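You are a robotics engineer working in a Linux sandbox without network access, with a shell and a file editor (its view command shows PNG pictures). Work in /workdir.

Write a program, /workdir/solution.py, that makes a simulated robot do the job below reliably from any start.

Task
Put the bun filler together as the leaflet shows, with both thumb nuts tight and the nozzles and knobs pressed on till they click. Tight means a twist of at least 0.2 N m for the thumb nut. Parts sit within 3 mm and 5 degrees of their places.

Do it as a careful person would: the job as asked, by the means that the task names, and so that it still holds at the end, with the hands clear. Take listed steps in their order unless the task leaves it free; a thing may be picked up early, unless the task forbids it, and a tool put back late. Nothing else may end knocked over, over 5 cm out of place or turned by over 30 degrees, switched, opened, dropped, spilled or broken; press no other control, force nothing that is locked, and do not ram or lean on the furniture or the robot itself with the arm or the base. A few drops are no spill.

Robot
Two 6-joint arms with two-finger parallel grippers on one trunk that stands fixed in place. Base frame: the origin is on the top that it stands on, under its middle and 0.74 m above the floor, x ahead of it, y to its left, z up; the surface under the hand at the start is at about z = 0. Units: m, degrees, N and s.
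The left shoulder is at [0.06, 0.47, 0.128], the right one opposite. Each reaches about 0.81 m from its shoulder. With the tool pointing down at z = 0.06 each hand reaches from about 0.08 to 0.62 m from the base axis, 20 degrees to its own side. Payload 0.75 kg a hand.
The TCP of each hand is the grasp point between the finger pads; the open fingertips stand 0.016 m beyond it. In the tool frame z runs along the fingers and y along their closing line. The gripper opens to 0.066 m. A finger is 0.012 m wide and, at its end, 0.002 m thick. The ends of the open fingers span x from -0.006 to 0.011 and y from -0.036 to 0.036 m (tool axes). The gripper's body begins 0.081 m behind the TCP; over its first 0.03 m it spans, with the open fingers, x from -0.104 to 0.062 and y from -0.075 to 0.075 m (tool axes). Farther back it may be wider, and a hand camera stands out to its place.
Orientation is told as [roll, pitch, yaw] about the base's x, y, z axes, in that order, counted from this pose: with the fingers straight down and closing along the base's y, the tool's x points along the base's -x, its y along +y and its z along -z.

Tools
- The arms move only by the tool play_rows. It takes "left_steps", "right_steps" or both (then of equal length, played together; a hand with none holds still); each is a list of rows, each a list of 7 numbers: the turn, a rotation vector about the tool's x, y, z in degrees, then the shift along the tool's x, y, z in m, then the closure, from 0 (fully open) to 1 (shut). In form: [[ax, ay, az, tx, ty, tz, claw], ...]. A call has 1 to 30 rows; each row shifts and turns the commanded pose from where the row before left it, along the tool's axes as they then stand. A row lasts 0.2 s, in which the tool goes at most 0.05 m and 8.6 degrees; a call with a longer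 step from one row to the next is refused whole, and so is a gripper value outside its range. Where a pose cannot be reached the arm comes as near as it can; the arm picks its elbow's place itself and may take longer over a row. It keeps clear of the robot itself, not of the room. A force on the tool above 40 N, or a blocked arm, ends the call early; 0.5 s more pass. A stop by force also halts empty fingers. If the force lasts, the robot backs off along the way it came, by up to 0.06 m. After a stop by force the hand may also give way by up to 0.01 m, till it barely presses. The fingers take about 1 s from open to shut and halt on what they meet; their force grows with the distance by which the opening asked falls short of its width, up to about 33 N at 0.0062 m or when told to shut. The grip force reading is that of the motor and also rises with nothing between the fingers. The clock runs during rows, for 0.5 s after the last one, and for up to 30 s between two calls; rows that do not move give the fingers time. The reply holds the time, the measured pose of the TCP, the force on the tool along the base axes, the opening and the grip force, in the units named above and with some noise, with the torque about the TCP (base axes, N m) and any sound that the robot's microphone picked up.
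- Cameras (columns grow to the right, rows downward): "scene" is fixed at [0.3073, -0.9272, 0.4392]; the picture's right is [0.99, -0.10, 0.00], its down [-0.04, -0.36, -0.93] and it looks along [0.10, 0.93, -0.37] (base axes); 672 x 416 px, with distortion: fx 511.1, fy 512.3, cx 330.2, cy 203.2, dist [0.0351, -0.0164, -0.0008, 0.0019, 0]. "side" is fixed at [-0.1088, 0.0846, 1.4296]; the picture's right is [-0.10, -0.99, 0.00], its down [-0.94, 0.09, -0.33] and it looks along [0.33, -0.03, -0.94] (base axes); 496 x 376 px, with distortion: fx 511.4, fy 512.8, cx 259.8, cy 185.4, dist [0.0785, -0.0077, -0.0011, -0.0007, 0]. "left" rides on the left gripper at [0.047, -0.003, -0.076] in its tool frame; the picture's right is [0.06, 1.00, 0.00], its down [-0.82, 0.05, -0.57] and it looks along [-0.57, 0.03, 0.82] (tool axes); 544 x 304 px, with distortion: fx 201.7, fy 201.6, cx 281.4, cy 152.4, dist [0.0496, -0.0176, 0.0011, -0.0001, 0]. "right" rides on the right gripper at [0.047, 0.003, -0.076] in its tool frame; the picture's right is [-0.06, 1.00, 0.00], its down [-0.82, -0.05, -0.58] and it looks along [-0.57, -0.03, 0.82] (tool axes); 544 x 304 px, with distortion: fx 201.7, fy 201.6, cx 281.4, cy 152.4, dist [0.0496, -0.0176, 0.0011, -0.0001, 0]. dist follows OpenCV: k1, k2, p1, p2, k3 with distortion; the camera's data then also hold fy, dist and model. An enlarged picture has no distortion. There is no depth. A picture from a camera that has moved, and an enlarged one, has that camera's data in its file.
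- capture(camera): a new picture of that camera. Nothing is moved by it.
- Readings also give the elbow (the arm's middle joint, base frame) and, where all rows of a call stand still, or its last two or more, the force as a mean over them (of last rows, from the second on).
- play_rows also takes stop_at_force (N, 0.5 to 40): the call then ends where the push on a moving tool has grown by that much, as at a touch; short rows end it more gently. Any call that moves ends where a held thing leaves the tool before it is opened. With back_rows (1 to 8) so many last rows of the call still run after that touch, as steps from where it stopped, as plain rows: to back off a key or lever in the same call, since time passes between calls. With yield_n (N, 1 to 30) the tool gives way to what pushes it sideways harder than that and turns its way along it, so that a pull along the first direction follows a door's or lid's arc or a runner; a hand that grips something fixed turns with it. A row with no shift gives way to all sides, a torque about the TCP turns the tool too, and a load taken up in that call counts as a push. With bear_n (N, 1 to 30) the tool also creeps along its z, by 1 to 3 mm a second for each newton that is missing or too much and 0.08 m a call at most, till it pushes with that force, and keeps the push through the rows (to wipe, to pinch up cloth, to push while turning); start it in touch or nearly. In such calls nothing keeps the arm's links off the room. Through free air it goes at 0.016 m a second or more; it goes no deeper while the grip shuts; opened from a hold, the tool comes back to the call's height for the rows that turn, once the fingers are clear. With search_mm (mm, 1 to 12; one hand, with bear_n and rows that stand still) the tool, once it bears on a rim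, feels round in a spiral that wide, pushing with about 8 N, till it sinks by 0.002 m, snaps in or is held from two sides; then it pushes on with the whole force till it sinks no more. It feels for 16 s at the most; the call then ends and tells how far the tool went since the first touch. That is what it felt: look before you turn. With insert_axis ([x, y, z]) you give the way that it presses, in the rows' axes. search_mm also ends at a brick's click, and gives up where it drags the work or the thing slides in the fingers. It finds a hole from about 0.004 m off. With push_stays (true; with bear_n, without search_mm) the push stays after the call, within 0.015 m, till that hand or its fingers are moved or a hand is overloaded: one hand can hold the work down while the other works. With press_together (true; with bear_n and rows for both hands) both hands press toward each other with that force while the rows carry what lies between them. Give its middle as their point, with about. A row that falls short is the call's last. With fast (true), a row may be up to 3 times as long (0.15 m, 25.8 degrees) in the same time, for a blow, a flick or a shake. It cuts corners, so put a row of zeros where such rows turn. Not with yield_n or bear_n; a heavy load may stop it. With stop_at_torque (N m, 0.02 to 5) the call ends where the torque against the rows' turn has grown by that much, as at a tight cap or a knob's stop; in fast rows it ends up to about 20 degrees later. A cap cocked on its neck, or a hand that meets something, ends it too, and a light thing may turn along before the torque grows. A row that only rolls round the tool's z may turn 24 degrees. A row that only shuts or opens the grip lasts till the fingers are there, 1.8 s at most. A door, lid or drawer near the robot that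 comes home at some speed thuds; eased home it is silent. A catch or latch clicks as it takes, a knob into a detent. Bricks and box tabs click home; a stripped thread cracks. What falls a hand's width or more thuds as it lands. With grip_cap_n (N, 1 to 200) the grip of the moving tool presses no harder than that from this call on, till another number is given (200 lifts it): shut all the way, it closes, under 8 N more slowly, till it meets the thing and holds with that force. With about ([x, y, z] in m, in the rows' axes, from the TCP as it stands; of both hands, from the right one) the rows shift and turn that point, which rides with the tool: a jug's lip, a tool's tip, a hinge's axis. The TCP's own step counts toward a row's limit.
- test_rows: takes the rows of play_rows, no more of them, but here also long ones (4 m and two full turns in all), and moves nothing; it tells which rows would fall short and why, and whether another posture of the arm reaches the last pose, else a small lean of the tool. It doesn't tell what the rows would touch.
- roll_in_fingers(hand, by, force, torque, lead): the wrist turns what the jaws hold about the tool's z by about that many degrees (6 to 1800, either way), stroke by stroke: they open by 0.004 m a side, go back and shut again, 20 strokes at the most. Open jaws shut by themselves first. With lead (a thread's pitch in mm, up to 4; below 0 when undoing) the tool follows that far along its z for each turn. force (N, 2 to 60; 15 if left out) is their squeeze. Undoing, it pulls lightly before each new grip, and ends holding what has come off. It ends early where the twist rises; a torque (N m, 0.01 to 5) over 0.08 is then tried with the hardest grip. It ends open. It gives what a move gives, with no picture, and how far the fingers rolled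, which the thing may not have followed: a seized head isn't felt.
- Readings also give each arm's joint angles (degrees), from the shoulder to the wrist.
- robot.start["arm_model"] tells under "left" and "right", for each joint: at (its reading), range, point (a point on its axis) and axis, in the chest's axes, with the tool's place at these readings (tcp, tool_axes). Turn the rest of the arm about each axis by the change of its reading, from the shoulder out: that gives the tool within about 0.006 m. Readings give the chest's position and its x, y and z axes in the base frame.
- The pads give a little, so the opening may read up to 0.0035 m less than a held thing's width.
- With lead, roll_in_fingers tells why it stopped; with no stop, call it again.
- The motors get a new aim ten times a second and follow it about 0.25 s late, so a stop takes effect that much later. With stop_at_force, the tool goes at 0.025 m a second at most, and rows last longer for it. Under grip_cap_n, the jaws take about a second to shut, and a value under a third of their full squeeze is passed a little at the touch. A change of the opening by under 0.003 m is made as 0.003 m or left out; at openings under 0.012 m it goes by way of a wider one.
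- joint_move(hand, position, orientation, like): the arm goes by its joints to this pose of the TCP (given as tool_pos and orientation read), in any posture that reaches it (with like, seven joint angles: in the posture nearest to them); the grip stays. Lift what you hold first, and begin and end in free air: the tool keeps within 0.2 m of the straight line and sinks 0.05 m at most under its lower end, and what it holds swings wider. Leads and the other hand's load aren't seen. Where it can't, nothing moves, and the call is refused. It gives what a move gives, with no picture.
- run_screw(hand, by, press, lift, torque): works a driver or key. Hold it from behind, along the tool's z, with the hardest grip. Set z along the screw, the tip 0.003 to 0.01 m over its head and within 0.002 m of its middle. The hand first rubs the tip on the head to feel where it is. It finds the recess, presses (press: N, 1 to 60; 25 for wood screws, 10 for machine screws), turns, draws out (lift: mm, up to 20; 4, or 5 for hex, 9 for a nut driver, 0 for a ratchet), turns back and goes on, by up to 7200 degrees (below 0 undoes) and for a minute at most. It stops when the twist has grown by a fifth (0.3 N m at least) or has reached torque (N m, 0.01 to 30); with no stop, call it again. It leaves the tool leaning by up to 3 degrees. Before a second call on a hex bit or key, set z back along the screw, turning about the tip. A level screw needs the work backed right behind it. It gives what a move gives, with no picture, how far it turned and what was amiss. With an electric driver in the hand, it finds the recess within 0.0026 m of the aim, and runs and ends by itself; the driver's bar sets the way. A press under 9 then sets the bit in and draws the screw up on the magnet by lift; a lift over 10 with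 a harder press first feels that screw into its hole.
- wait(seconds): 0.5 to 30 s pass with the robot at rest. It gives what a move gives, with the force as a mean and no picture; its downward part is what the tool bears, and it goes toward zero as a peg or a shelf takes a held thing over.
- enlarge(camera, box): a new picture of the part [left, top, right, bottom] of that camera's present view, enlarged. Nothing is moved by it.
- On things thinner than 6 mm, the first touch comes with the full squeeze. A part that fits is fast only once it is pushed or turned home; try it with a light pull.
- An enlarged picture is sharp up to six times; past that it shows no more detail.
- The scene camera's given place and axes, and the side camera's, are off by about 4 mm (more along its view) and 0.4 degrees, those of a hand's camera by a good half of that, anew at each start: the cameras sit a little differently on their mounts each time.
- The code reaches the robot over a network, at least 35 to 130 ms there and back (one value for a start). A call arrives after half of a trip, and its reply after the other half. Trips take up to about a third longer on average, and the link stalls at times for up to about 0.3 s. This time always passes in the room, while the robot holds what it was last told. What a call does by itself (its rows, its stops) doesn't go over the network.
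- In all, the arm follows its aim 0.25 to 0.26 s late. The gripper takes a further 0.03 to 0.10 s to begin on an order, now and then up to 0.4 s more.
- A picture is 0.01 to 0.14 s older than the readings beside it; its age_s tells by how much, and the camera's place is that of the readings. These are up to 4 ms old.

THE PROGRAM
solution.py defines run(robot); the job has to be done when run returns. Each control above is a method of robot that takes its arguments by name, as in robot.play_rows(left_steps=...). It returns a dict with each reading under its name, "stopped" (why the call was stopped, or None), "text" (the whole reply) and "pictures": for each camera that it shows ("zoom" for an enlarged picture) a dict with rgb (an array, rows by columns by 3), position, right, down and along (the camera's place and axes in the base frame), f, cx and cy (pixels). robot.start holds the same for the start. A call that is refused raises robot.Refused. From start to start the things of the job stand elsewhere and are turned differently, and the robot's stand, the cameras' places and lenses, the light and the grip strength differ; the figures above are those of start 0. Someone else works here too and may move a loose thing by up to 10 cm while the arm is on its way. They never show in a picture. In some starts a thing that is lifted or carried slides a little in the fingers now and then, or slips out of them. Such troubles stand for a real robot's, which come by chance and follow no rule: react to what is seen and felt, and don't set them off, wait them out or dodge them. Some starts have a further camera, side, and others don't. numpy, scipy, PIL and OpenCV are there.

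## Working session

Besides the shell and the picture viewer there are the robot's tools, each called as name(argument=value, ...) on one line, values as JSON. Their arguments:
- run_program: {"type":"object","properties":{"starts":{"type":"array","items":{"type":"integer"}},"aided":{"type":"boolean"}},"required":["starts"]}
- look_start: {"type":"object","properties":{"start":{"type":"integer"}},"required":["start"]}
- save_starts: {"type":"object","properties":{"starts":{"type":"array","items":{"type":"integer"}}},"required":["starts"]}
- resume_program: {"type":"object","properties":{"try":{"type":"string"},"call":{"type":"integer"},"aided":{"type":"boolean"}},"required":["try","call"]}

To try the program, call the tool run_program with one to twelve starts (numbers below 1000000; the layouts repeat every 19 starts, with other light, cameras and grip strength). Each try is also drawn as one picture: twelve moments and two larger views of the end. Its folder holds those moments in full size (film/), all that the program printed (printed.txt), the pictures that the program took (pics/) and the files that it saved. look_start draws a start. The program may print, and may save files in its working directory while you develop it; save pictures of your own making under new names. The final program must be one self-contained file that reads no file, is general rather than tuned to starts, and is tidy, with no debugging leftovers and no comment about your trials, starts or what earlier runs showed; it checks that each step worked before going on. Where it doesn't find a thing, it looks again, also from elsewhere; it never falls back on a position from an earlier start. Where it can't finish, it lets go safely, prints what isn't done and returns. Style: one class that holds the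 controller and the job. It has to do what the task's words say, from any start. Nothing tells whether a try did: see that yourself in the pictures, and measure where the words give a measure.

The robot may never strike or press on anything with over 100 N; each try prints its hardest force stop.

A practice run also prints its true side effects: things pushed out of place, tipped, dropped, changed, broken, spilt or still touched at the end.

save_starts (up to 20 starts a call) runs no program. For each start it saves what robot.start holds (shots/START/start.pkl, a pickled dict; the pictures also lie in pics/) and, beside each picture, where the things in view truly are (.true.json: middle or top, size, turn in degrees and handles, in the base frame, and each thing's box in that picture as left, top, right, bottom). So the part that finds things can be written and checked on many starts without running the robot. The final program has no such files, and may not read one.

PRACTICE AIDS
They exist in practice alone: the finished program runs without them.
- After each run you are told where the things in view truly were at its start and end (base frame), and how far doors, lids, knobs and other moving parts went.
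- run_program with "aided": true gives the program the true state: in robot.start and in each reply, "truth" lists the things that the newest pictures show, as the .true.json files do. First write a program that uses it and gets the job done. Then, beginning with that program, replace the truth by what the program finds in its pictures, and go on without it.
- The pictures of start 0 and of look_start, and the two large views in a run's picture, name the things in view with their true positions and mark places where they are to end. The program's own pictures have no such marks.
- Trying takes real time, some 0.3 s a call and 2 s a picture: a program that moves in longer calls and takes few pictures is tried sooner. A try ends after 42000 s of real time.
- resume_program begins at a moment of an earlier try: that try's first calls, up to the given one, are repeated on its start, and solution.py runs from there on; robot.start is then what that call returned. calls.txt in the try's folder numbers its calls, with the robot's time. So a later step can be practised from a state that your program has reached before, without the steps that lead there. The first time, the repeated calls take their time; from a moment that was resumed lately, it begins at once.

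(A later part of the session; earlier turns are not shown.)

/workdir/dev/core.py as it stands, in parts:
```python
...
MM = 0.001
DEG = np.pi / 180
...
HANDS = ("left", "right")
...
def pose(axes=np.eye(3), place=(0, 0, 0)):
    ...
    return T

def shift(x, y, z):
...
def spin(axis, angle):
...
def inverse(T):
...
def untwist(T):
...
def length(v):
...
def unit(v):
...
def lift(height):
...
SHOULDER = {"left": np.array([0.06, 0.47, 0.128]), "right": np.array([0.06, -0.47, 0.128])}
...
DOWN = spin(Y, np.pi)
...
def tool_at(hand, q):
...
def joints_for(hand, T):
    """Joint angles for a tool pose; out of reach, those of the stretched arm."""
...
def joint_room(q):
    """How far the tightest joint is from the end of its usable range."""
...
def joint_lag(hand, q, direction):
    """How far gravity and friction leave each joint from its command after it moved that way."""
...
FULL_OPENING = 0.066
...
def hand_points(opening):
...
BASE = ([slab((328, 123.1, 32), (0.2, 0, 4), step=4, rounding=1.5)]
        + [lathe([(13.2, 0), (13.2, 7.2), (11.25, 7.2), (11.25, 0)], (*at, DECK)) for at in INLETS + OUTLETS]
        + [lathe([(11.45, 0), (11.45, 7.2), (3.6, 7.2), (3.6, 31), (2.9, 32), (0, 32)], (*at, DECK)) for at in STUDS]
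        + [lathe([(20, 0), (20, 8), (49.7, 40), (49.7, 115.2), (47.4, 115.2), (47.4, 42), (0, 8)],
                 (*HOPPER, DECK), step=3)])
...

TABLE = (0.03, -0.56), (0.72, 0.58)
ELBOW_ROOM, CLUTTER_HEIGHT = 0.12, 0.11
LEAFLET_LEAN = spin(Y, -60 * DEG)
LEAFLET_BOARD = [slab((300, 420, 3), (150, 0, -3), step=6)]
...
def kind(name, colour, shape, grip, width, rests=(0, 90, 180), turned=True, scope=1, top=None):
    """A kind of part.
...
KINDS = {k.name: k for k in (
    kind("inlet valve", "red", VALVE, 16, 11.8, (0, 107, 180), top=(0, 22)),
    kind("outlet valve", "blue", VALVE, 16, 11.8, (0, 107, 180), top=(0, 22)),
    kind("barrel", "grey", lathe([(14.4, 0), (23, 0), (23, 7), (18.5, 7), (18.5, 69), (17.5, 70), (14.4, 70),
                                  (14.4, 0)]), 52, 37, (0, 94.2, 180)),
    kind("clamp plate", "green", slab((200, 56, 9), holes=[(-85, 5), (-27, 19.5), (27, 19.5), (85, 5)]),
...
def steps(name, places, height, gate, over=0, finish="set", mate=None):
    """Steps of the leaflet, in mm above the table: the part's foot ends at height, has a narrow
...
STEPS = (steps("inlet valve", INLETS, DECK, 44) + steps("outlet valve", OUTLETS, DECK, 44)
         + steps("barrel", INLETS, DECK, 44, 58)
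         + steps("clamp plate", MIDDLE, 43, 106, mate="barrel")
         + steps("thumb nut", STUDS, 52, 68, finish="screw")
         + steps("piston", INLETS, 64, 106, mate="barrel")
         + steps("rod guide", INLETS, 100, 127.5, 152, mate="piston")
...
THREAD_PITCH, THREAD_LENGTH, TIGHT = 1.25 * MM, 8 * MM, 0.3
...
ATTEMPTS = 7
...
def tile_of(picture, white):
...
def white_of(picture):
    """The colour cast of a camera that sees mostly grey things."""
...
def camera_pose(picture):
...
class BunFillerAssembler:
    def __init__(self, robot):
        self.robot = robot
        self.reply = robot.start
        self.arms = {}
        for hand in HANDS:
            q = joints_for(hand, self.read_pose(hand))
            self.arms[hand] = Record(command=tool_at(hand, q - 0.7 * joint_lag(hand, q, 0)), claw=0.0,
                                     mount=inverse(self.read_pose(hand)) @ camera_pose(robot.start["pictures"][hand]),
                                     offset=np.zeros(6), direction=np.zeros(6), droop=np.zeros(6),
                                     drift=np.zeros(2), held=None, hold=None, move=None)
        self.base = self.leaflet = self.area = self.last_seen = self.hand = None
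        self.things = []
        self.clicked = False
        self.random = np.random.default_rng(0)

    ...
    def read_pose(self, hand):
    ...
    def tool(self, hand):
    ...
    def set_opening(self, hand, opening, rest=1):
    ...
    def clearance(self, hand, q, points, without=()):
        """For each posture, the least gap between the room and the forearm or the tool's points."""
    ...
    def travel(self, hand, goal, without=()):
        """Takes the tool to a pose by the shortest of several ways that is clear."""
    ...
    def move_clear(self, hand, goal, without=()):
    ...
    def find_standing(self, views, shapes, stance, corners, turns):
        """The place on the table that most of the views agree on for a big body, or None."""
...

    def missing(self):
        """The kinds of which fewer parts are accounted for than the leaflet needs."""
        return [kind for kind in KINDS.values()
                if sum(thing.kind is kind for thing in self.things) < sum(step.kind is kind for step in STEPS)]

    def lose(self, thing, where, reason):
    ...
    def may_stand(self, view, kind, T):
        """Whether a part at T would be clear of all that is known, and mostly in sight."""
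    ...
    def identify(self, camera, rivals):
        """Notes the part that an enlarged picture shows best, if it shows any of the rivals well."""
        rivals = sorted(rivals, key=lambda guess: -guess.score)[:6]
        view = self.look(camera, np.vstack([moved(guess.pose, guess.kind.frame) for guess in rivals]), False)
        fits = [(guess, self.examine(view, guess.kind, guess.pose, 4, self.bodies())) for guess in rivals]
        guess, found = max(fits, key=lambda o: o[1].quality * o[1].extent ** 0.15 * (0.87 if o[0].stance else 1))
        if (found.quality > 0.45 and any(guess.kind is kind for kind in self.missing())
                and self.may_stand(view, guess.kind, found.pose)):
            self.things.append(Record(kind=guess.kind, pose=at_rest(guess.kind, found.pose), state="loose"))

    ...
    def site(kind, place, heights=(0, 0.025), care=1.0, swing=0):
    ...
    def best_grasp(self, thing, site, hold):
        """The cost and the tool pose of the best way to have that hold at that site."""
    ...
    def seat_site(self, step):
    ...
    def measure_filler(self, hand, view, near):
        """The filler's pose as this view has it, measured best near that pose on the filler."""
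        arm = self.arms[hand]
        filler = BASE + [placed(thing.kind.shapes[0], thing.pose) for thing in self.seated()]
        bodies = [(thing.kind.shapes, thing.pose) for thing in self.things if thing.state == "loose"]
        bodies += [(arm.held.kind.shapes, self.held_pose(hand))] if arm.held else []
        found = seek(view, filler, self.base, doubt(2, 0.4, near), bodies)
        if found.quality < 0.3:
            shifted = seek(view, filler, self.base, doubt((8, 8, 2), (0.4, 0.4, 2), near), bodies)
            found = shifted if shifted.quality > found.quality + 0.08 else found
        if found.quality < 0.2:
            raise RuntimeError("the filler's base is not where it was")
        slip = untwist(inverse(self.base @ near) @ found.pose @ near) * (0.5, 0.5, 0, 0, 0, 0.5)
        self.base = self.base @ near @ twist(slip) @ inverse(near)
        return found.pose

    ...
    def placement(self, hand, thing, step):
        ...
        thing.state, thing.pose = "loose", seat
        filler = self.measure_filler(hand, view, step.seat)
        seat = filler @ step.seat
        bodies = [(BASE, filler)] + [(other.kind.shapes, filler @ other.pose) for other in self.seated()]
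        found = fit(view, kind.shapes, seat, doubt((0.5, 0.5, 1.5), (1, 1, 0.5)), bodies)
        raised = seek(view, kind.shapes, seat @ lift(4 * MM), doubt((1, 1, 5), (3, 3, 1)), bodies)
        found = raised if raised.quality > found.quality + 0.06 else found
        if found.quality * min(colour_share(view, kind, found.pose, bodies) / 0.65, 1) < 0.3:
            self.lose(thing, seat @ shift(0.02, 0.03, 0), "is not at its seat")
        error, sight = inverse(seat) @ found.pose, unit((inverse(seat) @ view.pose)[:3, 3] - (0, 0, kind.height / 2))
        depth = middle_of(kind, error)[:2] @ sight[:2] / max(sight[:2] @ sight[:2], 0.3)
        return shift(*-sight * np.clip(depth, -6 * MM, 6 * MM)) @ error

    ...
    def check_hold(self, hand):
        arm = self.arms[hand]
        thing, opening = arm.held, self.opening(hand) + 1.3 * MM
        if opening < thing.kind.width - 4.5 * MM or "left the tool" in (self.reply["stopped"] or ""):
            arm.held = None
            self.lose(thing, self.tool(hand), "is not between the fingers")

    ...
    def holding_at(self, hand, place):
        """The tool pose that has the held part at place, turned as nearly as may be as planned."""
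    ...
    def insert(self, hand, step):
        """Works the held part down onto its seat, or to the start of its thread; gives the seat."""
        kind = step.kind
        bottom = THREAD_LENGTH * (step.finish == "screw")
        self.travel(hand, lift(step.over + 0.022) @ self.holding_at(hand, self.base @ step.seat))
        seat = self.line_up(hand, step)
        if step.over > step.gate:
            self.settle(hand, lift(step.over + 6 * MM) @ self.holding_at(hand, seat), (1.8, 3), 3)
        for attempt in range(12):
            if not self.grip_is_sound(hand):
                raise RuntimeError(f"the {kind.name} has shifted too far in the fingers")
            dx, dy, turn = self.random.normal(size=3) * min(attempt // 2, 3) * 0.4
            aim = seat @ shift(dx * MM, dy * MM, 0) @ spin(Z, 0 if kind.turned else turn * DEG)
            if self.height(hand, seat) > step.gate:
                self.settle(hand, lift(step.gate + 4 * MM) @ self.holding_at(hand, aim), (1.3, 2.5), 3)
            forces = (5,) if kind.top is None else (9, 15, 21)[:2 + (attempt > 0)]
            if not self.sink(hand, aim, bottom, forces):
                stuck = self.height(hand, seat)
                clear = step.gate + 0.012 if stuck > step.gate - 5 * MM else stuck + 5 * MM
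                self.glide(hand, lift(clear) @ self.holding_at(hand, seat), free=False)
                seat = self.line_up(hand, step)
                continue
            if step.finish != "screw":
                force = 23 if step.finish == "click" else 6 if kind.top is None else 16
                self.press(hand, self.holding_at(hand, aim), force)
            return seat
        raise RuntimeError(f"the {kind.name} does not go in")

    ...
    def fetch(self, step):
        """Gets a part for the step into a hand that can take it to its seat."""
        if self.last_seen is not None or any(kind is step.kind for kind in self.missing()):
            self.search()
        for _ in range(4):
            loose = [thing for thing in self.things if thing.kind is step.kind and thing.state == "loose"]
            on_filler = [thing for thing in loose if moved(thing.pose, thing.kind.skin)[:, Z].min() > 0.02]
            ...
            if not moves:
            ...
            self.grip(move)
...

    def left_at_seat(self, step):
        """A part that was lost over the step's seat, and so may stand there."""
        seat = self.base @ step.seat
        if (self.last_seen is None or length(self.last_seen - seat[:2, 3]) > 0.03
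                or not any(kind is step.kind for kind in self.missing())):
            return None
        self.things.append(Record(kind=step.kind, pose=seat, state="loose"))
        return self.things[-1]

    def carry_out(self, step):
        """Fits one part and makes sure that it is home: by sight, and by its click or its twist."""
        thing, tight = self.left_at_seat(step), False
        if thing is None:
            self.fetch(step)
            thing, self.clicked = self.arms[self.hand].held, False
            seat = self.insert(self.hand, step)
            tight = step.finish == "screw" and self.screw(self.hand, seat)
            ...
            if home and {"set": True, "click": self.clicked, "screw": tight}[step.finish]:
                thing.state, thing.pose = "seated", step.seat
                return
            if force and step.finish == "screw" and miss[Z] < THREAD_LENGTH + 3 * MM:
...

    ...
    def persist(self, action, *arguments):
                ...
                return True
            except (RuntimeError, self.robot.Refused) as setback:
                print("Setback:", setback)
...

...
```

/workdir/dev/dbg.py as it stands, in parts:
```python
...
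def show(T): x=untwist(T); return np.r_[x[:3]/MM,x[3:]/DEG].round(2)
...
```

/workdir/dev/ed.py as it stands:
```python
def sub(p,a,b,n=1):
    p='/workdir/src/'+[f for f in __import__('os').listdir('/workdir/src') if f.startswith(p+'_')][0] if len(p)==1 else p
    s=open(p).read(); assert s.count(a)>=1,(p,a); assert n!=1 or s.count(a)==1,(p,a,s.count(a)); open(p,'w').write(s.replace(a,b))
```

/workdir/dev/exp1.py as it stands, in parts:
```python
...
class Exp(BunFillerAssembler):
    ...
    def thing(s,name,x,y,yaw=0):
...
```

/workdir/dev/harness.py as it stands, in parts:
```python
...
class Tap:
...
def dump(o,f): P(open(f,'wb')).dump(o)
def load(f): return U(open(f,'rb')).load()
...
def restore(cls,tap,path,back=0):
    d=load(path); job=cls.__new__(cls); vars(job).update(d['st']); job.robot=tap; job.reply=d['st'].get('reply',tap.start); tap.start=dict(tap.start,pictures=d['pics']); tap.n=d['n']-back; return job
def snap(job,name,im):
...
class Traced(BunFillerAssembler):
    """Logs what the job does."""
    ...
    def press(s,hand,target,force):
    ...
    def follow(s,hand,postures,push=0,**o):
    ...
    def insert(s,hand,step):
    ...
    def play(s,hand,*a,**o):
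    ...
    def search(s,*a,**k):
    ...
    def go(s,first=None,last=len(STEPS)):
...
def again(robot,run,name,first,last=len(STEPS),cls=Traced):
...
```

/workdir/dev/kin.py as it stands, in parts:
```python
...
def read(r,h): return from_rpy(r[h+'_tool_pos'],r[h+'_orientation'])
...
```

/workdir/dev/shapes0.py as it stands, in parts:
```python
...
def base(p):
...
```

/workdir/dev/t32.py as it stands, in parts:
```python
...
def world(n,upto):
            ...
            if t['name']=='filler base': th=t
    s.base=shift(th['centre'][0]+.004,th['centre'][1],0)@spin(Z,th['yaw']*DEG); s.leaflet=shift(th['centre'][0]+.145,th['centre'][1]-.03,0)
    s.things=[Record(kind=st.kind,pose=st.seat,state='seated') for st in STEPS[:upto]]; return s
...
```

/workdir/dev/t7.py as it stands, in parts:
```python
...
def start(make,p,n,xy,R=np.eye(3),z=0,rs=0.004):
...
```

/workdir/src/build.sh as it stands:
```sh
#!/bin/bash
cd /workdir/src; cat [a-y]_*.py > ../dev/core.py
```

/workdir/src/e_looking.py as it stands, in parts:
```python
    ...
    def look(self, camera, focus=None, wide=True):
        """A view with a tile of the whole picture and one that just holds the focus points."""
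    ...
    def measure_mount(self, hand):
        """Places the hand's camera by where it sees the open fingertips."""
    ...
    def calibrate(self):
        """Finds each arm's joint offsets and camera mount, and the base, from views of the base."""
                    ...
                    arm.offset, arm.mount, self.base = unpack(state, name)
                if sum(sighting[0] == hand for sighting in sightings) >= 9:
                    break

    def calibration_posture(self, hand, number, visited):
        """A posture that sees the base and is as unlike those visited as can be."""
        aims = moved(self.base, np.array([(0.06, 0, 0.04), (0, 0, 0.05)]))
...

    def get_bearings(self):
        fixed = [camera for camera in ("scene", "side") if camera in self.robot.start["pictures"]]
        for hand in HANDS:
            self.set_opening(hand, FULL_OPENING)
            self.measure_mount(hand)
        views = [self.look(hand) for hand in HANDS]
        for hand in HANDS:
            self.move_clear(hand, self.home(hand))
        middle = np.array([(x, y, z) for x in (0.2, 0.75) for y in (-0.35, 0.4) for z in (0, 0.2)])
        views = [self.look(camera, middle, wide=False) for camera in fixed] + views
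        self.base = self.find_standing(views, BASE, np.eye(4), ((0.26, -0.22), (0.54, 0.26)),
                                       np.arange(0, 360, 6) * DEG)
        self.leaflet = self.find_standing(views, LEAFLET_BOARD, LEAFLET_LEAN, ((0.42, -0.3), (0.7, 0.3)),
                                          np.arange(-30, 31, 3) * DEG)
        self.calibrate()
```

```bash
cd /workdir && cat > /tmp/e.py <<'E'
from ed import sub
sub('h','''        """Pushes ever harder, up to a click, and steers against a slide that would cock the part."""
        aim = target
        for push in np.linspace(5, force, int(force / 3)):
            if self.clicked or not self.follow(hand, [joints_for(hand, aim)], push, rest=2):
                break
            aim = shift(*-0.6 * self.miss(hand, target)[:2].clip(-2 * MM, 2 * MM), 0) @ aim
''','''        """Pushes ever harder, up to that force or a click, and eases off again."""
        for push in np.linspace(6, force, int(force / 3.1)):
            if self.clicked or not self.follow(hand, [joints_for(hand, target)], push):
                break
''')
sub('h','''bottom = THREAD_LENGTH * (step.finish == "screw")''','''bottom = {"set": 0, "click": CATCH_HEIGHT, "screw": THREAD_LENGTH}[step.finish]''')
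sub('h','''forces = (5,) if kind.top is None else (9, 15, 21)[:2 + (attempt > 0)]''','''forces = (6,) if kind.top is None or bottom else (9, 15, 21)[:2 + (attempt > 0)]''')
sub('h','''self.holding_at(hand, aim), (1.3, 2.5), 3)''','''self.holding_at(hand, aim), (1.2, 2.5))''')
sub('h','''        for force in (24, 27, 30, None):''','''        for force in (24, 28, 31, None):''')
sub('h','''            home = length(miss[:2]) < 2.5 * MM and miss[Z] < 2.2 * MM and error[Z, Z] > np.cos(4.5 * DEG)
''','''            upright = error[Z, Z] > np.cos(4.2 * DEG)
            home = upright and length(miss[:2]) < 2.5 * MM and miss[Z] < 2.2 * MM
''')
sub('h','''            elif force and thing.kind.top is not None and miss[Z] < step.gate:''','''            elif force and thing.kind.top is not None and miss[Z] < step.gate and (upright or force < 25):''')
sub('b','''ATTEMPTS = 7''','''CATCH_HEIGHT, ATTEMPTS = 3 * MM, 7''')
sub('b','''(2.9, 68), (0, 68)]), 16, 35.8''','''(2.9, 68), (0, 68)]), 12, 35.8''')
sub('d','''arm.command, arm.direction = self.read_pose(hand), np.zeros(6)''','''arm.command, arm.direction, arm.drift = self.read_pose(hand), np.zeros(6), np.zeros(2)''')
sub('d','''        With a push (N), the joints are also led by what they give when the tool bears down so hard.
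''','''        With a push (N), the joints are also led by what they give when the tool bears down so hard,
        and the tool is led outward, as it would else slide toward the shoulder when the part yields.
''')
sub('d','''            commands.append(q - arm.offset - arm.droop - joint_lag(hand, q, arm.direction) + force * give)
            before = q
        return self.play(hand, shift(*-arm.drift, 0) @ tool_at(hand, commands), **options)''','''            command = tool_at(hand, q - arm.offset - arm.droop - joint_lag(hand, q, arm.direction) + force * give)
            outward = 0.2 * MM * force * unit((command[:3, 3] - SHOULDER[hand])[:2])
            commands.append(shift(*outward - arm.drift, 0) @ command)
            before = q
        return self.play(hand, commands, **options)''')
sub('d','''        times = np.cumsum(pace) / pace.sum() * clock[-1]
''','''        times = np.cumsum(pace) / pace.sum() * clock[-1]
        arm.drift = arm.drift * np.exp(-length(steps[:, :3]).sum() / 0.3)
''')
sub('d','''            miss = self.miss(hand, tools[-1])
            lever = max(length((tools[-1, :3, 3] - SHOULDER[hand])[:2]), 0.35)
            arm.drift = np.clip(arm.drift + 0.5 * miss[:2].clip(-4 * MM, 4 * MM), -8 * MM, 8 * MM)
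            arm.droop[1] = np.clip(arm.droop[1] - 0.6 * miss[Z].clip(-6 * MM, 6 * MM) / lever, -1 * DEG, 1.2 * DEG)
        return True
''','''            self.learn(hand, tools[-1])
        return True

    def learn(self, hand, target):
        """Corrects the arm's aim by how it has missed that pose."""
        arm, miss = self.arms[hand], self.miss(hand, target).clip(-6 * MM, 6 * MM)
        lever = max(length((target[:3, 3] - SHOULDER[hand])[:2]), 0.35)
        turn = untwist(self.tool(hand) @ inverse(target))[3:].clip(-2 * DEG, 2 * DEG) * (0.15, 0.15, 0.4)
        arm.drift = np.clip(arm.drift + 0.6 * miss[:2], -10 * MM, 10 * MM)
        arm.droop[1] = np.clip(arm.droop[1] - 0.6 * miss[Z] / lever, -1.2 * DEG, 1.2 * DEG)
        arm.command = pose(Rotation.from_rotvec(turn).as_matrix() @ arm.command[:3, :3], arm.command[:3, 3])
''')
E
PYTHONPATH=dev python /tmp/e.py && bash src/build.sh && cd dev && sed -i 's/o\[:3\]/o[:2]/' t32.py && time python t32.py 16 17
```

```text
0 16:l c3.3 lean20 e68  | 16:r c3.4 lean20 e79  | 17:r c3.3 lean20 e97  | 17:r c3.5 lean15 e92 
1 16:l c3.3 lean20 e82  | 16:r c3.4 lean20 e83  | 17:r c3.3 lean20 e102  | 17:r c3.5 lean15 e97 
2 
3 16:r c3.4 lean20 e90  | 16:r c3.8 lean15 e69  | 17:r c3.3 lean20 e105  | 17:r c3.5 lean15 e100 
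4 16:l c3.3 lean20 e108  | 16:l c3.5 lean15 e104  | 17:l c3.7 lean20 e73  | 17:l c3.8 lean15 e74 
5 16:r c3.4 lean20 e91  | 16:l c3.6 lean20 e61  | 17:r c3.3 lean20 e109  | 17:r c3.5 lean15 e104 
6 16:l c3.3 lean20 e83  | 16:l c3.5 lean15 e77  | 17:r c3.3 lean20 e83  | 17:r c3.5 lean15 e77 
7 16:l c3.3 lean20 e68  | 16:r c3.4 lean20 e90  | 17:r c3.3 lean20 e106  | 17:r c3.5 lean15 e101 
8 16:r c3.4 lean20 e95  | 16:r c3.9 lean15 e76  | 17:r c3.3 lean20 e110  | 17:r c3.5 lean15 e105 
9 16:l c3.3 lean20 e91  | 16:l c3.5 lean15 e85  | 17:r c3.3 lean20 e80  | 17:r c3.5 lean15 e74 
10 16:l c3.3 lean20 e76  | 16:r c3.4 lean20 e68  | 17:r c3.3 lean20 e89  | 17:r c3.5 lean15 e84 
11 16:l c3.3 lean20 e82  | 16:r c3.4 lean20 e83  | 17:r c3.3 lean20 e102  | 17:r c3.5 lean15 e97 
12 16:r c3.4 lean20 e70  | 16:l c3.4 lean20 e64  | 17:r c3.3 lean20 e89  | 17:r c3.5 lean15 e84 
13 16:r c3.4 lean20 e90  | 16:r c3.8 lean15 e69  | 17:r c3.3 lean20 e105  | 17:r c3.5 lean15 e100 
14 16:l c3.3 lean20 e78  | 16:r c3.4 lean20 e74  | 17:r c3.3 lean20 e93  | 17:r c3.5 lean15 e88 
15 16:r c3.4 lean20 e90  | 16:r c3.8 lean15 e69  | 17:r c3.3 lean20 e105  | 17:r c3.5 lean15 e100 
16 16:r c3.4 lean20 e90  | 16:r c3.8 lean15 e69  | 17:r c3.3 lean20 e105  | 17:r c3.5 lean15 e100 
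17 16:r c3.4 lean20 e90  | 16:r c3.9 lean15 e69  | 17:r c3.3 lean20 e106  | 17:r c3.5 lean15 e101 
18 16:r c3.4 lean20 e88  | 16:l c3.6 lean20 e60  | 17:r c3.3 lean20 e104  | 17:r c3.5 lean15 e99 
real	0m50.289s
user	0m50.281s
sys	0m0.051s
```

```bash
cd /workdir/dev && cat > t35.py <<'E'
from t32 import *
print([ (n,*show(world(n,0).base)[[0,1,5]].round().astype(int).tolist()) for n in range(19)])
s=world(2,16); step=STEPS[16]; seat=s.base@step.seat; pts=hand_points(.0478)
for hand in HANDS:
  for grip in (.012,.016):
    for lean in range(-40,55,5):
        a=np.arange(0,360,15)*DEG
        T=seat@spin(Z,a)@lift(grip)@spin(Y,-lean*DEG)@DOWN@inverse(GRIP)
        ok=joint_room(joints_for(hand,T))>1*DEG
        if not ok.any(): continue
        g=np.full(len(a),-1.); g[ok]=np.min([s.clearance(hand,joints_for(hand,lift(h)@T[ok]),pts) for h in (0,.015,.03,.044)],0)
        good=g>-2*MM
        if good.any(): print('  ',hand,grip,lean,[f'{int(round(x/DEG))}:{y/MM:.0f}' for x,y in zip(a[good],g[good])])
E
python t35.py | tr -d "'"
```

```text
[(0, 408, 5, -90), (1, 352, 20, -90), (2, 448, -91, 84), (3, 401, -30, -90), (4, 402, 170, -90), (5, 384, -33, -94), (6, 412, 63, -88), (7, 370, -9, -87), (8, 383, -40, -89), (9, 398, 83, -89), (10, 415, 35, -91), (11, 352, 20, -90), (12, 441, 15, -90), (13, 401, -30, -90), (14, 395, 32, -88), (15, 401, -30, -90), (16, 401, -30, -90), (17, 398, -30, -90), (18, 396, -21, -89)]
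   right 0.012 -25 [195:-1]
   right 0.012 -20 [210:-1]
   right 0.012 -15 [210:-0]
   right 0.012 20 [30:-0]
   right 0.012 30 [15:-1]
   right 0.016 -25 [195:-2]
   right 0.016 -20 [210:-1]
   right 0.016 -5 [90:-2]
   right 0.016 20 [30:-0]
   right 0.016 30 [15:-1]
```

```bash
cd /workdir && ls shots/2/pics dev/*.pkl 2>/dev/null; cd dev && cat > t36.py <<'E'
from harness import *
import glob,json
res={}
for n in range(19):
    st=pickle.load(open(f'/workdir/shots/{n}/start.pkl','rb'))
    s=BunFillerAssembler.__new__(BunFillerAssembler)
    views=[]
    for c,p in st['pictures'].items():
        if c in HANDS: continue
        views.append(Record(camera=c,pose=camera_pose(p),tiles=[core.tile_of(p,white_of(p))],bodies=[]))
    L=s.find_standing(views,LEAFLET_BOARD,LEAFLET_LEAN,((0.42,-0.3),(0.7,0.3)),np.arange(-30,31,3)*DEG)
    res[n]=L; print(n,len(views),None if L is None else show(L)[[0,1,5]].round(),end='; ')
pickle.dump(res,open('leaflets.pkl','wb'))
E
python t36.py
```

```text
dev/base_fit.pkl
dev/base_fit2.pkl
dev/base_p.pkl
dev/obs.pkl
dev/obs2.pkl

shots/2/pics:
000_left.json
000_left.png
000_left.true.json
000_right.json
000_right.png
000_right.true.json
000_scene.json
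000_scene.png
000_scene.true.json
000_side.json
000_side.png
000_side.true.json
0 2 [548. -30.  -0.]; 1 2 [490. -26.  -0.]; 2 2 [542. -52.   1.]; 3 2 [551. -70.  -0.]; 4 2 [543. 127.  -1.]; 5 2 [536. -76.   0.]; 6 2 [534.  40.   1.]; 7 2 [560. -22.  -0.]; 8 2 [ 555. -111.    0.]; 9 2 [537.  22.  -0.]; 10 2 [537.  29.  -0.]; 11 2 [498.  -2.   0.]; 12 2 [584. -90.  -3.]; 13 2 [532. -74.   0.]; 14 2 [556. -69.  -0.]; 15 2 [535. -82.   0.]; 16 2 [537. -63.  -0.]; 17 2 [548. -38.   1.]; 18 2 [502. -70.  -9.]; 
```

View /workdir/shots/2/pics/000_scene.png

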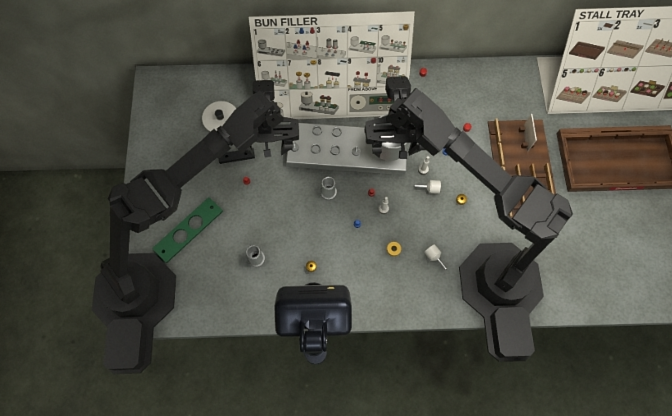

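```bash
cd /workdir/dev && python - <<'E'
from ed import sub
sub('/workdir/dev/t32.py',"s.leaflet=shift(th['centre'][0]+.145,th['centre'][1]-.03,0)","s.leaflet=pickle.load(open('/workdir/dev/leaflets.pkl','rb'))[n]")
E
cat > t35.py <<'E'
from t32 import *
import core
K=KINDS['nozzle']
for n in (2,12,0):
  for grip in (12,39,46,54,62):
    k=core.kind('nozzle','grey',K.shapes[0],grip,35.8 if grip<30 else 6.5); out=[]
    for i in (16,17):
        s=world(n,i); step=copy.copy(STEPS[i]); step.kind=k; site=s.seat_site(step); th=Record(kind=k); o=[]
        for h in np.flatnonzero(np.isfinite(site.costs.min(1).ravel())):
            c,T=s.best_grasp(th,site,h)
            if T is not None: o.append((c,h,T))
        o.sort(key=lambda x:x[0])
        for c,h,T in o[:2]:
            hand=HANDS[h//72]; q=joints_for(hand,T); out.append(f'{i}:{hand[0]} c{c:.1f} lean{(h%72)*5-175} e{q[2]/DEG:.0f} g{s.clearance(hand,q[None],hand_points(k.width+.012))[0]/MM:.0f}')
    print(n,grip,' | '.join(out))
for i in range(19):
    s=world(2,i); step=STEPS[i]; site=s.seat_site(step); th=Record(kind=step.kind)
    o=[(s.best_grasp(th,site,h)[0],h) for h in np.flatnonzero(np.isfinite(site.costs.min(1).ravel()))]; c,h=min(o); print(i,f'{c:.1f}',HANDS[h//72][0],(h%72)*5-175,end=' | ')
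E
python t35.py
```

```text
2 12 
2 39 16:r c4.0 lean25 e61 g8 | 16:r c4.8 lean20 e55 g6 | 17:l c9.6 lean35 e54 g2 | 17:l c10.0 lean40 e60 g2
2 46 16:r c4.0 lean25 e61 g9 | 16:r c4.0 lean20 e54 g10 | 17:l c9.1 lean40 e60 g4 | 17:l c9.8 lean35 e53 g2
2 54 16:r c3.6 lean25 e60 g12 | 16:r c4.1 lean20 e53 g12 | 17:l c8.6 lean35 e52 g5 | 17:l c8.9 lean40 e59 g5
2 62 16:r c3.7 lean25 e59 g14 | 16:r c4.1 lean20 e57 g7 | 17:l c8.7 lean35 e51 g6 | 17:r c8.7 lean30 e46 g8
12 12 16:r c3.4 lean20 e70 g6 | 16:l c3.4 lean20 e64 g7 | 17:r c3.3 lean20 e89 g7 | 17:r c3.5 lean15 e84 g4
12 39 16:r c1.9 lean15 e62 g14 | 16:r c2.2 lean20 e71 g13 | 17:r c1.0 lean5 e67 g14 | 17:r c1.2 lean10 e73 g14
12 46 16:r c1.7 lean15 e64 g17 | 16:r c2.2 lean20 e71 g19 | 17:r c1.1 lean5 e66 g15 | 17:r c1.2 lean10 e73 g15
12 54 16:r c1.7 lean15 e64 g19 | 16:r c2.2 lean20 e72 g20 | 17:r c1.1 lean5 e66 g15 | 17:r c1.2 lean10 e73 g15
12 62 16:r c1.8 lean15 e63 g15 | 16:r c2.2 lean20 e71 g19 | 17:r c1.2 lean5 e65 g17 | 17:r c1.2 lean10 e72 g15
0 12 16:l c3.3 lean20 e68 g7 | 16:r c3.4 lean20 e79 g6 | 17:r c3.3 lean20 e97 g7 | 17:r c3.5 lean15 e92 g4
0 39 16:r c1.2 lean10 e67 g14 | 16:r c1.6 lean15 e72 g14 | 17:r c1.0 lean5 e77 g14 | 17:r c1.2 lean10 e82 g14
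0 46 16:r c1.2 lean10 e68 g15 | 16:r c1.6 lean5 e60 g14 | 17:r c1.0 lean5 e76 g15 | 17:r c1.1 lean0 e71 g15
0 54 16:r c1.2 lean10 e68 g15 | 16:r c1.6 lean15 e74 g19 | 17:r c1.0 lean5 e76 g15 | 17:r c1.0 lean0 e70 g14
0 62 16:r c1.2 lean10 e67 g15 | 16:r c1.6 lean15 e74 g15 | 17:r c1.0 lean5 e75 g17 | 17:r c1.0 lean0 e69 g17
0 3.2 r 10 | 1 4.3 r 20 | 2 3.9 r 15 | 3 5.4 r 25 | 4 1.4 r 15 | 5 2.6 l 25 | 6 2.9 r 20 | 7 2.3 r 5 | 8 1.8 l 10 | 9 2.5 r 20 | 10 4.1 l 30 | 11 3.1 r 20 | 12 4.6 l 30 | 13 3.0 r 25 | 14 4.1 r 20 | 15 6.2 r 25 | 16 inf l -40 | 17 inf l -40 | 18 1.2 r 0 | 
```

```bash
cd /workdir && cat > /tmp/e.py <<'E'
from ed import sub
sub('b','''(2.9, 68), (0, 68)]), 12, 35.8''','''(2.9, 68), (0, 68)]), 46, 6.5''')
sub('h','''if opening < thing.kind.width - 4.5 * MM or "left''','''if opening < max(thing.kind.width - 4.5 * MM, 3 * MM) or "left''')
sub('h','force = 23 if step.finish','force = 28 if step.finish')
sub('h','''        if found.quality < 0.2:
            raise RuntimeError("the filler's base is not where it was")''','''        if found.quality < 0.2:
            self.oriented = False
            raise RuntimeError("the filler's base is not where it was")''')
sub('h','''            self.lose(thing, seat @ shift(0.02, 0.03, 0), "is not at its seat")''','''            self.seat_empty = True
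            self.lose(thing, seat, "is not at its seat")''')
sub('h','''        if self.last_seen is not None or any(kind is step.kind for kind in self.missing()):
            self.search()''','''        if self.lacks(step.kind):
            self.search()''')
sub('h','''        if (self.last_seen is None or length(self.last_seen - seat[:2, 3]) > 0.03
                or not any(kind is step.kind for kind in self.missing())):
            return None
        self.things.append(Record(kind=step.kind, pose=seat, state="loose"))
''','''        if self.seat_empty or self.last_seen is None or length(self.last_seen - seat[:2, 3]) > 0.03:
            return None
        self.last_seen = None
        self.things.append(Record(kind=step.kind, pose=seat, state="loose"))
''')
sub('h','''        thing, tight = self.left_at_seat(step), False
        if thing is None:
            self.fetch(step)
            thing, self.clicked = self.arms[self.hand].held, False
''','''        if not self.oriented:
            self.get_bearings()
        thing, tight = self.left_at_seat(step), False
        if thing is None:
            self.fetch(step)
            thing, self.clicked, self.seat_empty = self.arms[self.hand].held, False, False
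''')
sub('h','''                thing.state, thing.pose = "seated", step.seat
''','''                thing.state, thing.pose, self.seat_empty = "seated", step.seat, True
''')
sub('h','except (RuntimeError, self.robot.Refused)','except (RuntimeError, ValueError, self.robot.Refused)')
sub('d','''        self.clicked = False
''','''        self.oriented, self.clicked, self.seat_empty = False, False, True
''')
sub('f','''    def missing(self):
        """The kinds of which fewer parts are accounted for than the leaflet needs."""
        return [kind for kind in KINDS.values()
                if sum(thing.kind is kind for thing in self.things) < sum(step.kind is kind for step in STEPS)]
''','''    def lacks(self, kind):
        """Whether fewer parts of that kind are accounted for than the leaflet needs."""
        return sum(thing.kind is kind for thing in self.things) < sum(step.kind is kind for step in STEPS)

    def missing(self):
        return [kind for kind in KINDS.values() if self.lacks(kind)]
''')
sub('f','''        if (found.quality > 0.45 and any(guess.kind is kind for kind in self.missing())
                and self.may_stand(view, guess.kind, found.pose)):''','''        if found.quality > 0.45 and self.lacks(guess.kind) and self.may_stand(view, guess.kind, found.pose):''')
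sub('e','''                if sum(sighting[0] == hand for sighting in sightings) >= 9:
                    break
''','''                if sum(sighting[0] == hand for sighting in sightings) >= 9:
                    break
            if sum(sighting[0] == hand for sighting in sightings) < 4:
                raise RuntimeError(f"the {hand} camera sees too little of the filler's base")
''')
s=open('/workdir/src/e_looking.py').read(); s=s[:s.index('    def get_bearings')]+'''    def get_bearings(self):
        """Finds the base and the leaflet, from other places too if need be, and calibrates the arms."""
        for hand, arm in self.arms.items():
            arm.offset = np.zeros(6)
            self.set_opening(hand, FULL_OPENING)
            self.measure_mount(hand)
        views = [self.look(hand) for hand in HANDS]
        for hand in HANDS:
            self.move_clear(hand, self.home(hand))
        middle = np.array([(x, y, z) for x in (0.2, 0.75) for y in (-0.35, 0.4) for z in (0, 0.2)])
        views += [self.look(camera, middle, wide=False) for camera in ("scene", "side")
                  if camera in self.robot.start["pictures"]]
        for hand in HANDS * 2:
            base = self.find_standing(views, BASE, np.eye(4), BASE_PLACES, np.arange(0, 360, 6) * DEG)
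            leaflet = self.find_standing(views, LEAFLET_BOARD, LEAFLET_LEAN, LEAFLET_PLACES, np.arange(-30, 31, 3) * DEG)
            if base is not None and leaflet is not None:
                self.base, self.leaflet = base, leaflet
                self.calibrate()
                self.oriented = True
                return
            place = self.random.uniform((0.22, 0.05, 0.27), (0.3, 0.2, 0.31)) * (1, np.sign(SHOULDER[hand][Y]), 1)
            self.travel(hand, shift(*place) @ spin(Y, -10 * DEG) @ DOWN)
            views.append(self.look(hand))
        raise RuntimeError("the filler's base or the leaflet is not to be seen")
'''
open('/workdir/src/e_looking.py','w').write(s)
sub('b','''TABLE = (0.03, -0.56), (0.72, 0.58)
''','''TABLE = (0.03, -0.56), (0.72, 0.58)
BASE_PLACES, LEAFLET_PLACES = ((0.26, -0.22), (0.54, 0.26)), ((0.42, -0.3), (0.7, 0.3))
''')
sub('/workdir/dev/harness.py',"vars(job).update(d['st']);","vars(job).update(oriented=True,seat_empty=True); vars(job).update(d['st']);")
E
PYTHONPATH=dev python /tmp/e.py && bash src/build.sh && cat > solution.py <<'E'
import sys; sys.path.insert(0,'/workdir/dev')
from harness import *
def run(robot): Traced(Tap(robot)).go()
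E
cat > sm <<'E'
#!/bin/bash
# sm RUN START : compact summary of a traced run
./lg $1 $2 | awk '
/STEP/{t=$2; sub(/\]/,"",t); printf "\n%s %s %s:", t, $4, $5}
/PLAN/{p=$0; sub(/.*\] /,"",p); sub(/ [0-9]+s$/,"",p)}
/ locate /{if(lp!=p){x=p; sub(/ cost/,"",x); sub(/ to seat/,"",x); printf " <%s>", x; lp=p}}
/SINK False/{printf " stuck%s", $7}
/ bear /{b++}
/PRESS/{printf " press(%s,%s)", $4, $5}
/settle False/{printf " ~"}
/STROKES/{printf " strokes%s%s",$4,$5}
/SCREWED/{printf " screwed(%s,%s)", $4, $5}
/STOP/{ if ($0 ~ /torque/) printf " T"; else {x=$0; sub(/.*\): /,"",x); printf " STOP[%s]", substr(x,1,40)}}
/heard/{x=$0; sub(/.*heard: /,"",x); sub(/'"'"'.*/,"",x); printf " *%s*", x}
/PLACED/{x=$0; sub(/.*PLACED [a-z ]*/,"",x); sub(/clicked (True|False)/,"",x); sub(/truth [a-z ]*/,"",x); printf " =%s", x}
/PRINT/{x=$0; sub(/.*PRINT /,"",x); printf " !!%s", x}
/MISSING/{printf " %s %s", $2, substr($0,index($0,"MISSING"))}
/ base /{print}
/DONE|FAILED|Error/{printf "\n%s", $0}
END{print ""}'
E
chmod +x sm; ./sm 031 1
```

```text
1405s 14 knob: 1405s] MISSING [] <right 15/15 5.2> ~ stuck8.] *snap* press(23,True) =[-0.2 -0.1 -0. -0.6 1.4 0.]  
1467s 15 knob: <right 5/5 3.7> *snap* press(23,True) =[-0.1 0.9 1.1 -0.9 0.6 -0.]  [-4. 24. -15.] tilt 0
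1504s 16 nozzle: <1s> press(23,False) =[0.8 2.5 -1. 3.4 -2.6 0.]  [-5. 0. 2.] tilt 5 *snap* press(24,True) =[-0.5 0.3 0.4 0.5 1. -0.]  [-3. -3. 0.] tilt 1
1620s 17 nozzle: ~ <right 15/15 4.6> press(23,False) =[-4. 2.9 -2. 6.8 5.8 0.]  [-7. -5. 2.] tilt 8 STOP[the force on the tool passed its limit a] press(24,False) =[-3.3 2.3 -1.4 4.6 5.1 0.]  [-6. -4. 2.] tilt 7 press(27,False) =[-4.2 3. -1.9 6.5 6.5 0.]  [-7. -5. 2.] tilt 9 STOP[the force on the tool passed its limit a] press(30,False) =[-4.1 2.9 -2.1 7.1 6. 0.]  [-8. -5. 2.] tilt 9 !!Setback: the nozzle is not home
1822s 17 nozzle: <right 20/20 5.9> !!Setback: the nozzle is not where it was
1832s 17 nozzle: =[-4.1 2.9 -2. 7. 6. -0.]  [-8. -5. 2.] tilt 9 press(24,False) =[-4.2 2.6 -1.5 6.6 8. 0.]  [-8. -6. 3.] tilt 11 *snap* press(27,True) =[-0.2 0.5 0.3 -0.3 1.1 -0.]  [-4. -2. 1.] tilt 2
[1172 1892s] DONE 18
```

run_program(starts=[12], aided=true)

```text
start 12: the program ran to its end; ended at 2200 s after 1471 calls; force stops 3, the hardest at 47 N; side effects: none; picture: runs/034_start12/film.png
truly, at the start (base frame, m): filler base middle [0.437, 0.015, 0.076], turned -90.0 degrees; inlet valve middle [0.277, 0.172, 0.011], turned -1.0 degrees; outlet valve middle [0.257, -0.146, 0.011], turned 178.0 degrees; pump barrel middle [0.407, 0.257, 0.035], turned 13.0 degrees; piston middle [0.574, -0.354, 0.044], turned 24.0 degrees; rod guide middle [0.079, -0.09, 0.008], turned -19.0 degrees; inlet valve middle [0.199, 0.201, 0.011], turned 51.0 degrees; outlet valve middle [0.26, 0.046, 0.011], turned -124.0 degrees; pump barrel middle [0.397, 0.4, 0.035], turned -60.0 degrees; piston middle [0.248, -0.374, 0.044], turned 115.0 degrees; rod guide middle [0.487, -0.249, 0.008], turned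 170.0 degrees; clamp plate middle [0.172, 0.305, 0.005], turned 179.0 degrees; push bar middle [0.13, 0.004, 0.007], turned -16.0 degrees; hopper lid middle [0.513, 0.318, 0.018], turned 89.0 degrees; thumb nut middle [0.409, -0.455, 0.011], turned 42.0 degrees; nozzle middle [0.499, -0.342, 0.018], turned -91.0 degrees
truly, at the end (base frame, m): filler base middle [0.426, 0.016, 0.076], turned -94.0 degrees; inlet valve middle [0.441, -0.018, 0.047], turned -6.0 degrees; outlet valve middle [0.385, -0.014, 0.048], turned 174.0 degrees; pump barrel middle [0.441, -0.019, 0.071], turned -68.0 degrees; piston middle [0.574, -0.354, 0.044], turned 24.0 degrees; rod guide middle [0.079, -0.09, 0.008], turned -19.0 degrees; inlet valve middle [0.436, -0.072, 0.047], turned 20.0 degrees; outlet valve middle [0.38, -0.068, 0.047], turned -159.0 degrees; pump barrel middle [0.437, -0.072, 0.071], turned -143.0 degrees; piston middle [0.248, -0.374, 0.044], turned 115.0 degrees; rod guide middle [0.487, -0.249, 0.008], turned 170.0 degrees; clamp plate middle [0.44, -0.045, 0.048], turned 86.0 degrees; push bar middle [0.13, 0.004, 0.007], turned -16.0 degrees; hopper lid middle [0.513, 0.318, 0.018], turned 89.0 degrees; thumb nut middle [0.409, -0.455, 0.011], turned 42.0 degrees; nozzle middle [0.499, -0.342, 0.018], turned -91.0 degrees
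Setback: the thumb nut is not home
Setback: the thumb nut is not between the fingers
Setback: the thumb nut is not between the fingers
Setback: the thumb nut is not between the fingers
Setback: the thumb nut is not where it was
Setback: the thumb nut is not where it was
Setback: the thumb nut is not between the fingers
FAILED 7
```

```bash
cd /workdir && ./sm 034 12 | cut -c1-420
```

```text
[69 107s] base [437.54 14.82 0. -0. -0. -90.71] leaflet [541.26 -76.5 0. 0. 0. -0.13]
 181s] MISSING []
181s 0 inlet: <left 25/25 7.2> press(16,False) =[-0.1 0. 0.9 0.5 0. 0.]  [-0. 2. 0.] tilt 0
225s 1 inlet: <0s> <right 10/10 4.3> press(16,False) =[-0. 0. -0.3 -0.5 0.4 0.]  [-0. 1. 0.] tilt 2
288s 2 outlet: press(16,False) =[0.1 -0. 0.9 -0.4 -0.3 0.]  [-0. 2. 1.] tilt 2
322s 3 outlet: <right 5/5 3.9> press(16,False) =[0.2 0.1 -0.3 -0. -0.2 -0.]  [1. 1. 0.] tilt 2
354s 4 barrel: <left 25/25 5.7> press(6,False) =[-0.1 0.2 -1.2 0.2 -0.3 -0.]  [-0. 3. 0.] tilt 0
387s 5 barrel: <0s> <right 10/10 2.7> stuck8.4] press(6,False) =[-0.2 -0.2 -1.2 -0.6 0.6 -0.]  [0. 1. 0.] tilt 0
459s 6 clamp: <0s> <right 20/20 4.7> press(6,False) =[-0. -0.1 -0.5 -0.3 0.6 0.8]  [-0. -0. 1.] tilt 0
524s 7 thumb: <right 45/45 17.0> strokes[-9.12.] T ~ T T screwed(True,6) =[-0.2 -0.2 8. -0.8 -0.6 -0.]   strokes[-9.12.] T T screwed(True,2) =[-0.2 -0.2 8. -0.7 -0.7 -0.]   strokes[-9.12.] T T ~ T T screwed(True,6) =[-0.3 -0.3 7.4 -0.6 -0.8 -0.]   strokes[-9.12.] T T screwed(True,2) =[-0.4 -0.3 7.3 -0.7 -0.7 -0.]   !!Setback: the thumb nut is not home
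728s 7 thumb: <right 45/45 18.5> strokes[-9.15.] T ~ !!Setback: the thumb nut is not between the fingers
768s 7 thumb: =[-0.4 -0.3 8. -0.3 -0.7 -0.]   strokes[-9.9.] ~ screwed(False,204) =[-0.4 -0.4 -0.1 -1. -0.8 -0.]   ~ !!Setback: the thumb nut is not between the fingers
2126s 7 thumb: =[0.4 -0.4 0.6 0.5 -1.1 -0.]   ~ STOP[the force on the tool passed its limit a] ~ !!Setback: the thumb nut is not between the fingers
2148s 7 thumb: =[-0.3 -0.2 0.1 -0.4 -0.6 -0.]   ~ !!Setback: the thumb nut is not where it was
2168s 7 thumb: =[-0.4 -0.3 0.1 -0.6 -0.7 -0.]   !!Setback: the thumb nut is not where it was
2178s 7 thumb: =[-0.4 -0.5 0.3 -0.6 -1.1 -0.]   STOP[the force on the tool passed its limit a] ~ STOP[the force on the tool passed its limit a] ~ !!Setback: the thumb nut is not between the fingers
[1466 2192s] FAILED 7
```

```bash
cd /workdir && ./lg 034 | awk '/STEP 7/{f=1} f' | grep -vE "measure_|locate" | cut -c1-150 | awk 'NR<28' ; echo ...; ./lg 034 | awk '/STROKES \[-9. 9/{f=1} f' | grep -E " turn |measure_filler|hold \[|SCREWED|STOP" | cut -c1-150 | awk 'NR%2==1' | head -40
```

```text
[374 524s] STEP 7 thumb nut
[374 524s] PLAN thumb nut [275. -211. -1.] left 45/45 cost 16.9 to seat 2s
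[374 524s] PLAN thumb nut [406. -456. -1.] right 45/45 cost 17.0 to seat 2s
[379 540s] settle True 1 [0.3 0.6 0.1]
[381 542s] settle True 1 [0. -0.7 1.]
[384 544s] hold [3.4 0.4 12.8] axis [-46. -0.1] w 26.40
[384 544s] checkpoint pre7
[387 550s] hold [3.2 0.5 13.2] axis [-46.5 -0.2] w 26.40
[388 552s] settle True 1 [0.6 -0.2 0.9]
[390 555s] SINK True [-0. 0.9 8.] F [2.9, -2.3, 4.1]
[390 555s] STROKES [-9. 12.]
[392 559s] settle True 1 [-0.4 0. -0.3]
[394 561s] turn 1 [-0.4 -3.6 3.] F [-0.7, -13.0, 12.3] T 2.59 26.40 [0.4 -0.8]
[396 565s] settle True 1 [0.3 0.2 0.4]
[398 568s] STOP stopped in row 5 (left hand): the torque grew by the amount asked; the commanded pose is now the measured one
[398 568s] turn 2 [-0.7 -3.8 2.6] F [-2.7, 4.2, 0.1] T -0.17 26.40 [0. 0.]
[402 575s] settle False 3 [0.1 0.4 7.2]
[408 584s] settle True 3 [-0.3 1. -1.1]
[413 591s] settle True 2 [-0.5 -0.3 1.4]
[415 594s] STOP stopped in row 5 (left hand): the torque grew by the amount asked; the commanded pose is now the measured one
[415 594s] turn 5 [-0.8 -2.8 3.8] F [-2.7, 7.1, -1.5] T -0.20 26.40 [0. 0.]
[417 598s] settle True 1 [0.7 0.1 -0.8]
[419 601s] STOP stopped in row 5 (left hand): the torque grew by the amount asked; the commanded pose is now the measured one
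[419 601s] turn 6 [-0.8 -1.3 4.6] F [-2.2, 3.2, -0.5] T 0.24 27.00 [0. 0.]
[419 601s] SCREWED True 6
[425 607s] placement fit q0.65 e428 [-0.5 0.8 7. -0.8 -0.6 -0.]
[425 607s] placement seek q0.65 e428 [-0.5 0.9 3. -0.8 -0.6 -0.]
...
[569 788s] turn 1 [-1.4 -4. 1.5] F [-0.4, -5.7, 3.0] T 0.24 26.40 [3.1 -1.3]
[609 853s] turn 11 [-1.7 -1.5 2.7] F [-5.0, -9.9, -0.1] T 0.22 26.70 [3.4 -1.]
[649 916s] turn 21 [-1.5 -0.1 2.] F [-1.8, -8.5, 0.1] T 0.25 26.00 [3.6 -1.2]
[689 981s] turn 31 [-1.5 -1. 1.8] F [-5.1, -11.1, -0.8] T 0.25 26.70 [3.8 -1.1]
[729 1046s] turn 41 [-1.7 -1.3 0.5] F [-6.4, -10.2, 0.2] T 0.23 26.70 [2.9 -0.5]
[769 1110s] turn 51 [-1.5 -1.4 0.7] F [-2.9, -8.1, -0.2] T 0.22 26.40 [3.7 -0.7]
[809 1172s] turn 61 [-1.5 -1.3 -0.9] F [-5.5, -10.9, -0.3] T 0.24 26.70 [3.1 -0.9]
[850 1237s] turn 71 [-1.5 -1.5 -1.3] F [-7.2, -10.0, 0.5] T 0.22 26.40 [1.1 0.6]
[894 1304s] turn 81 [-1.5 -1.5 -2.3] F [-5.9, -8.3, 1.3] T 0.17 26.70 [0.1 1.8]
[934 1368s] turn 91 [-1.5 -1.1 -2.8] F [-4.5, -5.1, 1.5] T 0.14 26.70 [0.9 0.9]
[975 1434s] turn 101 [-1.4 -1.5 -2.7] F [-4.8, -7.1, 0.0] T 0.23 26.70 [1.1 1.]
[1015 1498s] turn 111 [-1.4 -0.6 -2.8] F [-5.9, -10.1, -0.9] T 0.25 26.70 [0.3 1.1]
[1056 1562s] turn 121 [-1.3 -1.2 -3.] F [-4.2, -6.9, -0.4] T 0.30 26.70 [0.1 1.9]
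[1099 1629s] turn 131 [-1. -0.3 -3.7] F [-6.0, -8.4, 1.2] T 0.26 26.40 [-2.4 3.9]
[1139 1693s] turn 141 [-1.1 -0.6 -2.9] F [-6.2, -4.9, 1.5] T 0.11 26.70 [-2.8 3.8]
[1179 1758s] turn 151 [-1.2 -0. -2.5] F [-7.1, -10.8, 0.5] T 0.56 26.40 [-2. 3.]
[1219 1822s] turn 161 [-0.8 -2.1 -2.8] F [-8.4, -12.2, 1.9] T 0.41 26.00 [-0.2 1.8]
[1259 1886s] turn 171 [-0.6 -1.7 -2.6] F [-9.6, -14.4, 2.0] T 0.38 26.40 [0.8 1.]
[1299 1950s] turn 181 [-0.8 -2. -3.] F [-8.8, -13.1, 0.4] T 0.39 26.40 [1.5 0.5]
[1339 2013s] turn 191 [-0.6 -2.8 -3.8] F [-7.2, -11.7, 0.8] T 0.42 26.00 [2.3 -0.3]
[1379 2077s] turn 201 [-0.7 -1.5 -2.5] F [-7.5, -13.5, 1.0] T 0.38 26.40 [3.1 -1.2]
[1397 2102s] measure_filler seek q0.55 e1267 [-0.4 -1.8 -0.7 0.1 0.4 -0.8]
[1425 2143s] STOP stopped in row 3 (right hand): the force on the tool passed its limit at 40 N (the readings are from after the
[1447 2171s] measure_filler seek q0.54 e1297 [-0. -0.3 -0.4 0.2 0.3 -0.]
[1463 2189s] STOP stopped in row 4 (right hand): the force on the tool passed its limit at 40 N (the readings are from after the
```

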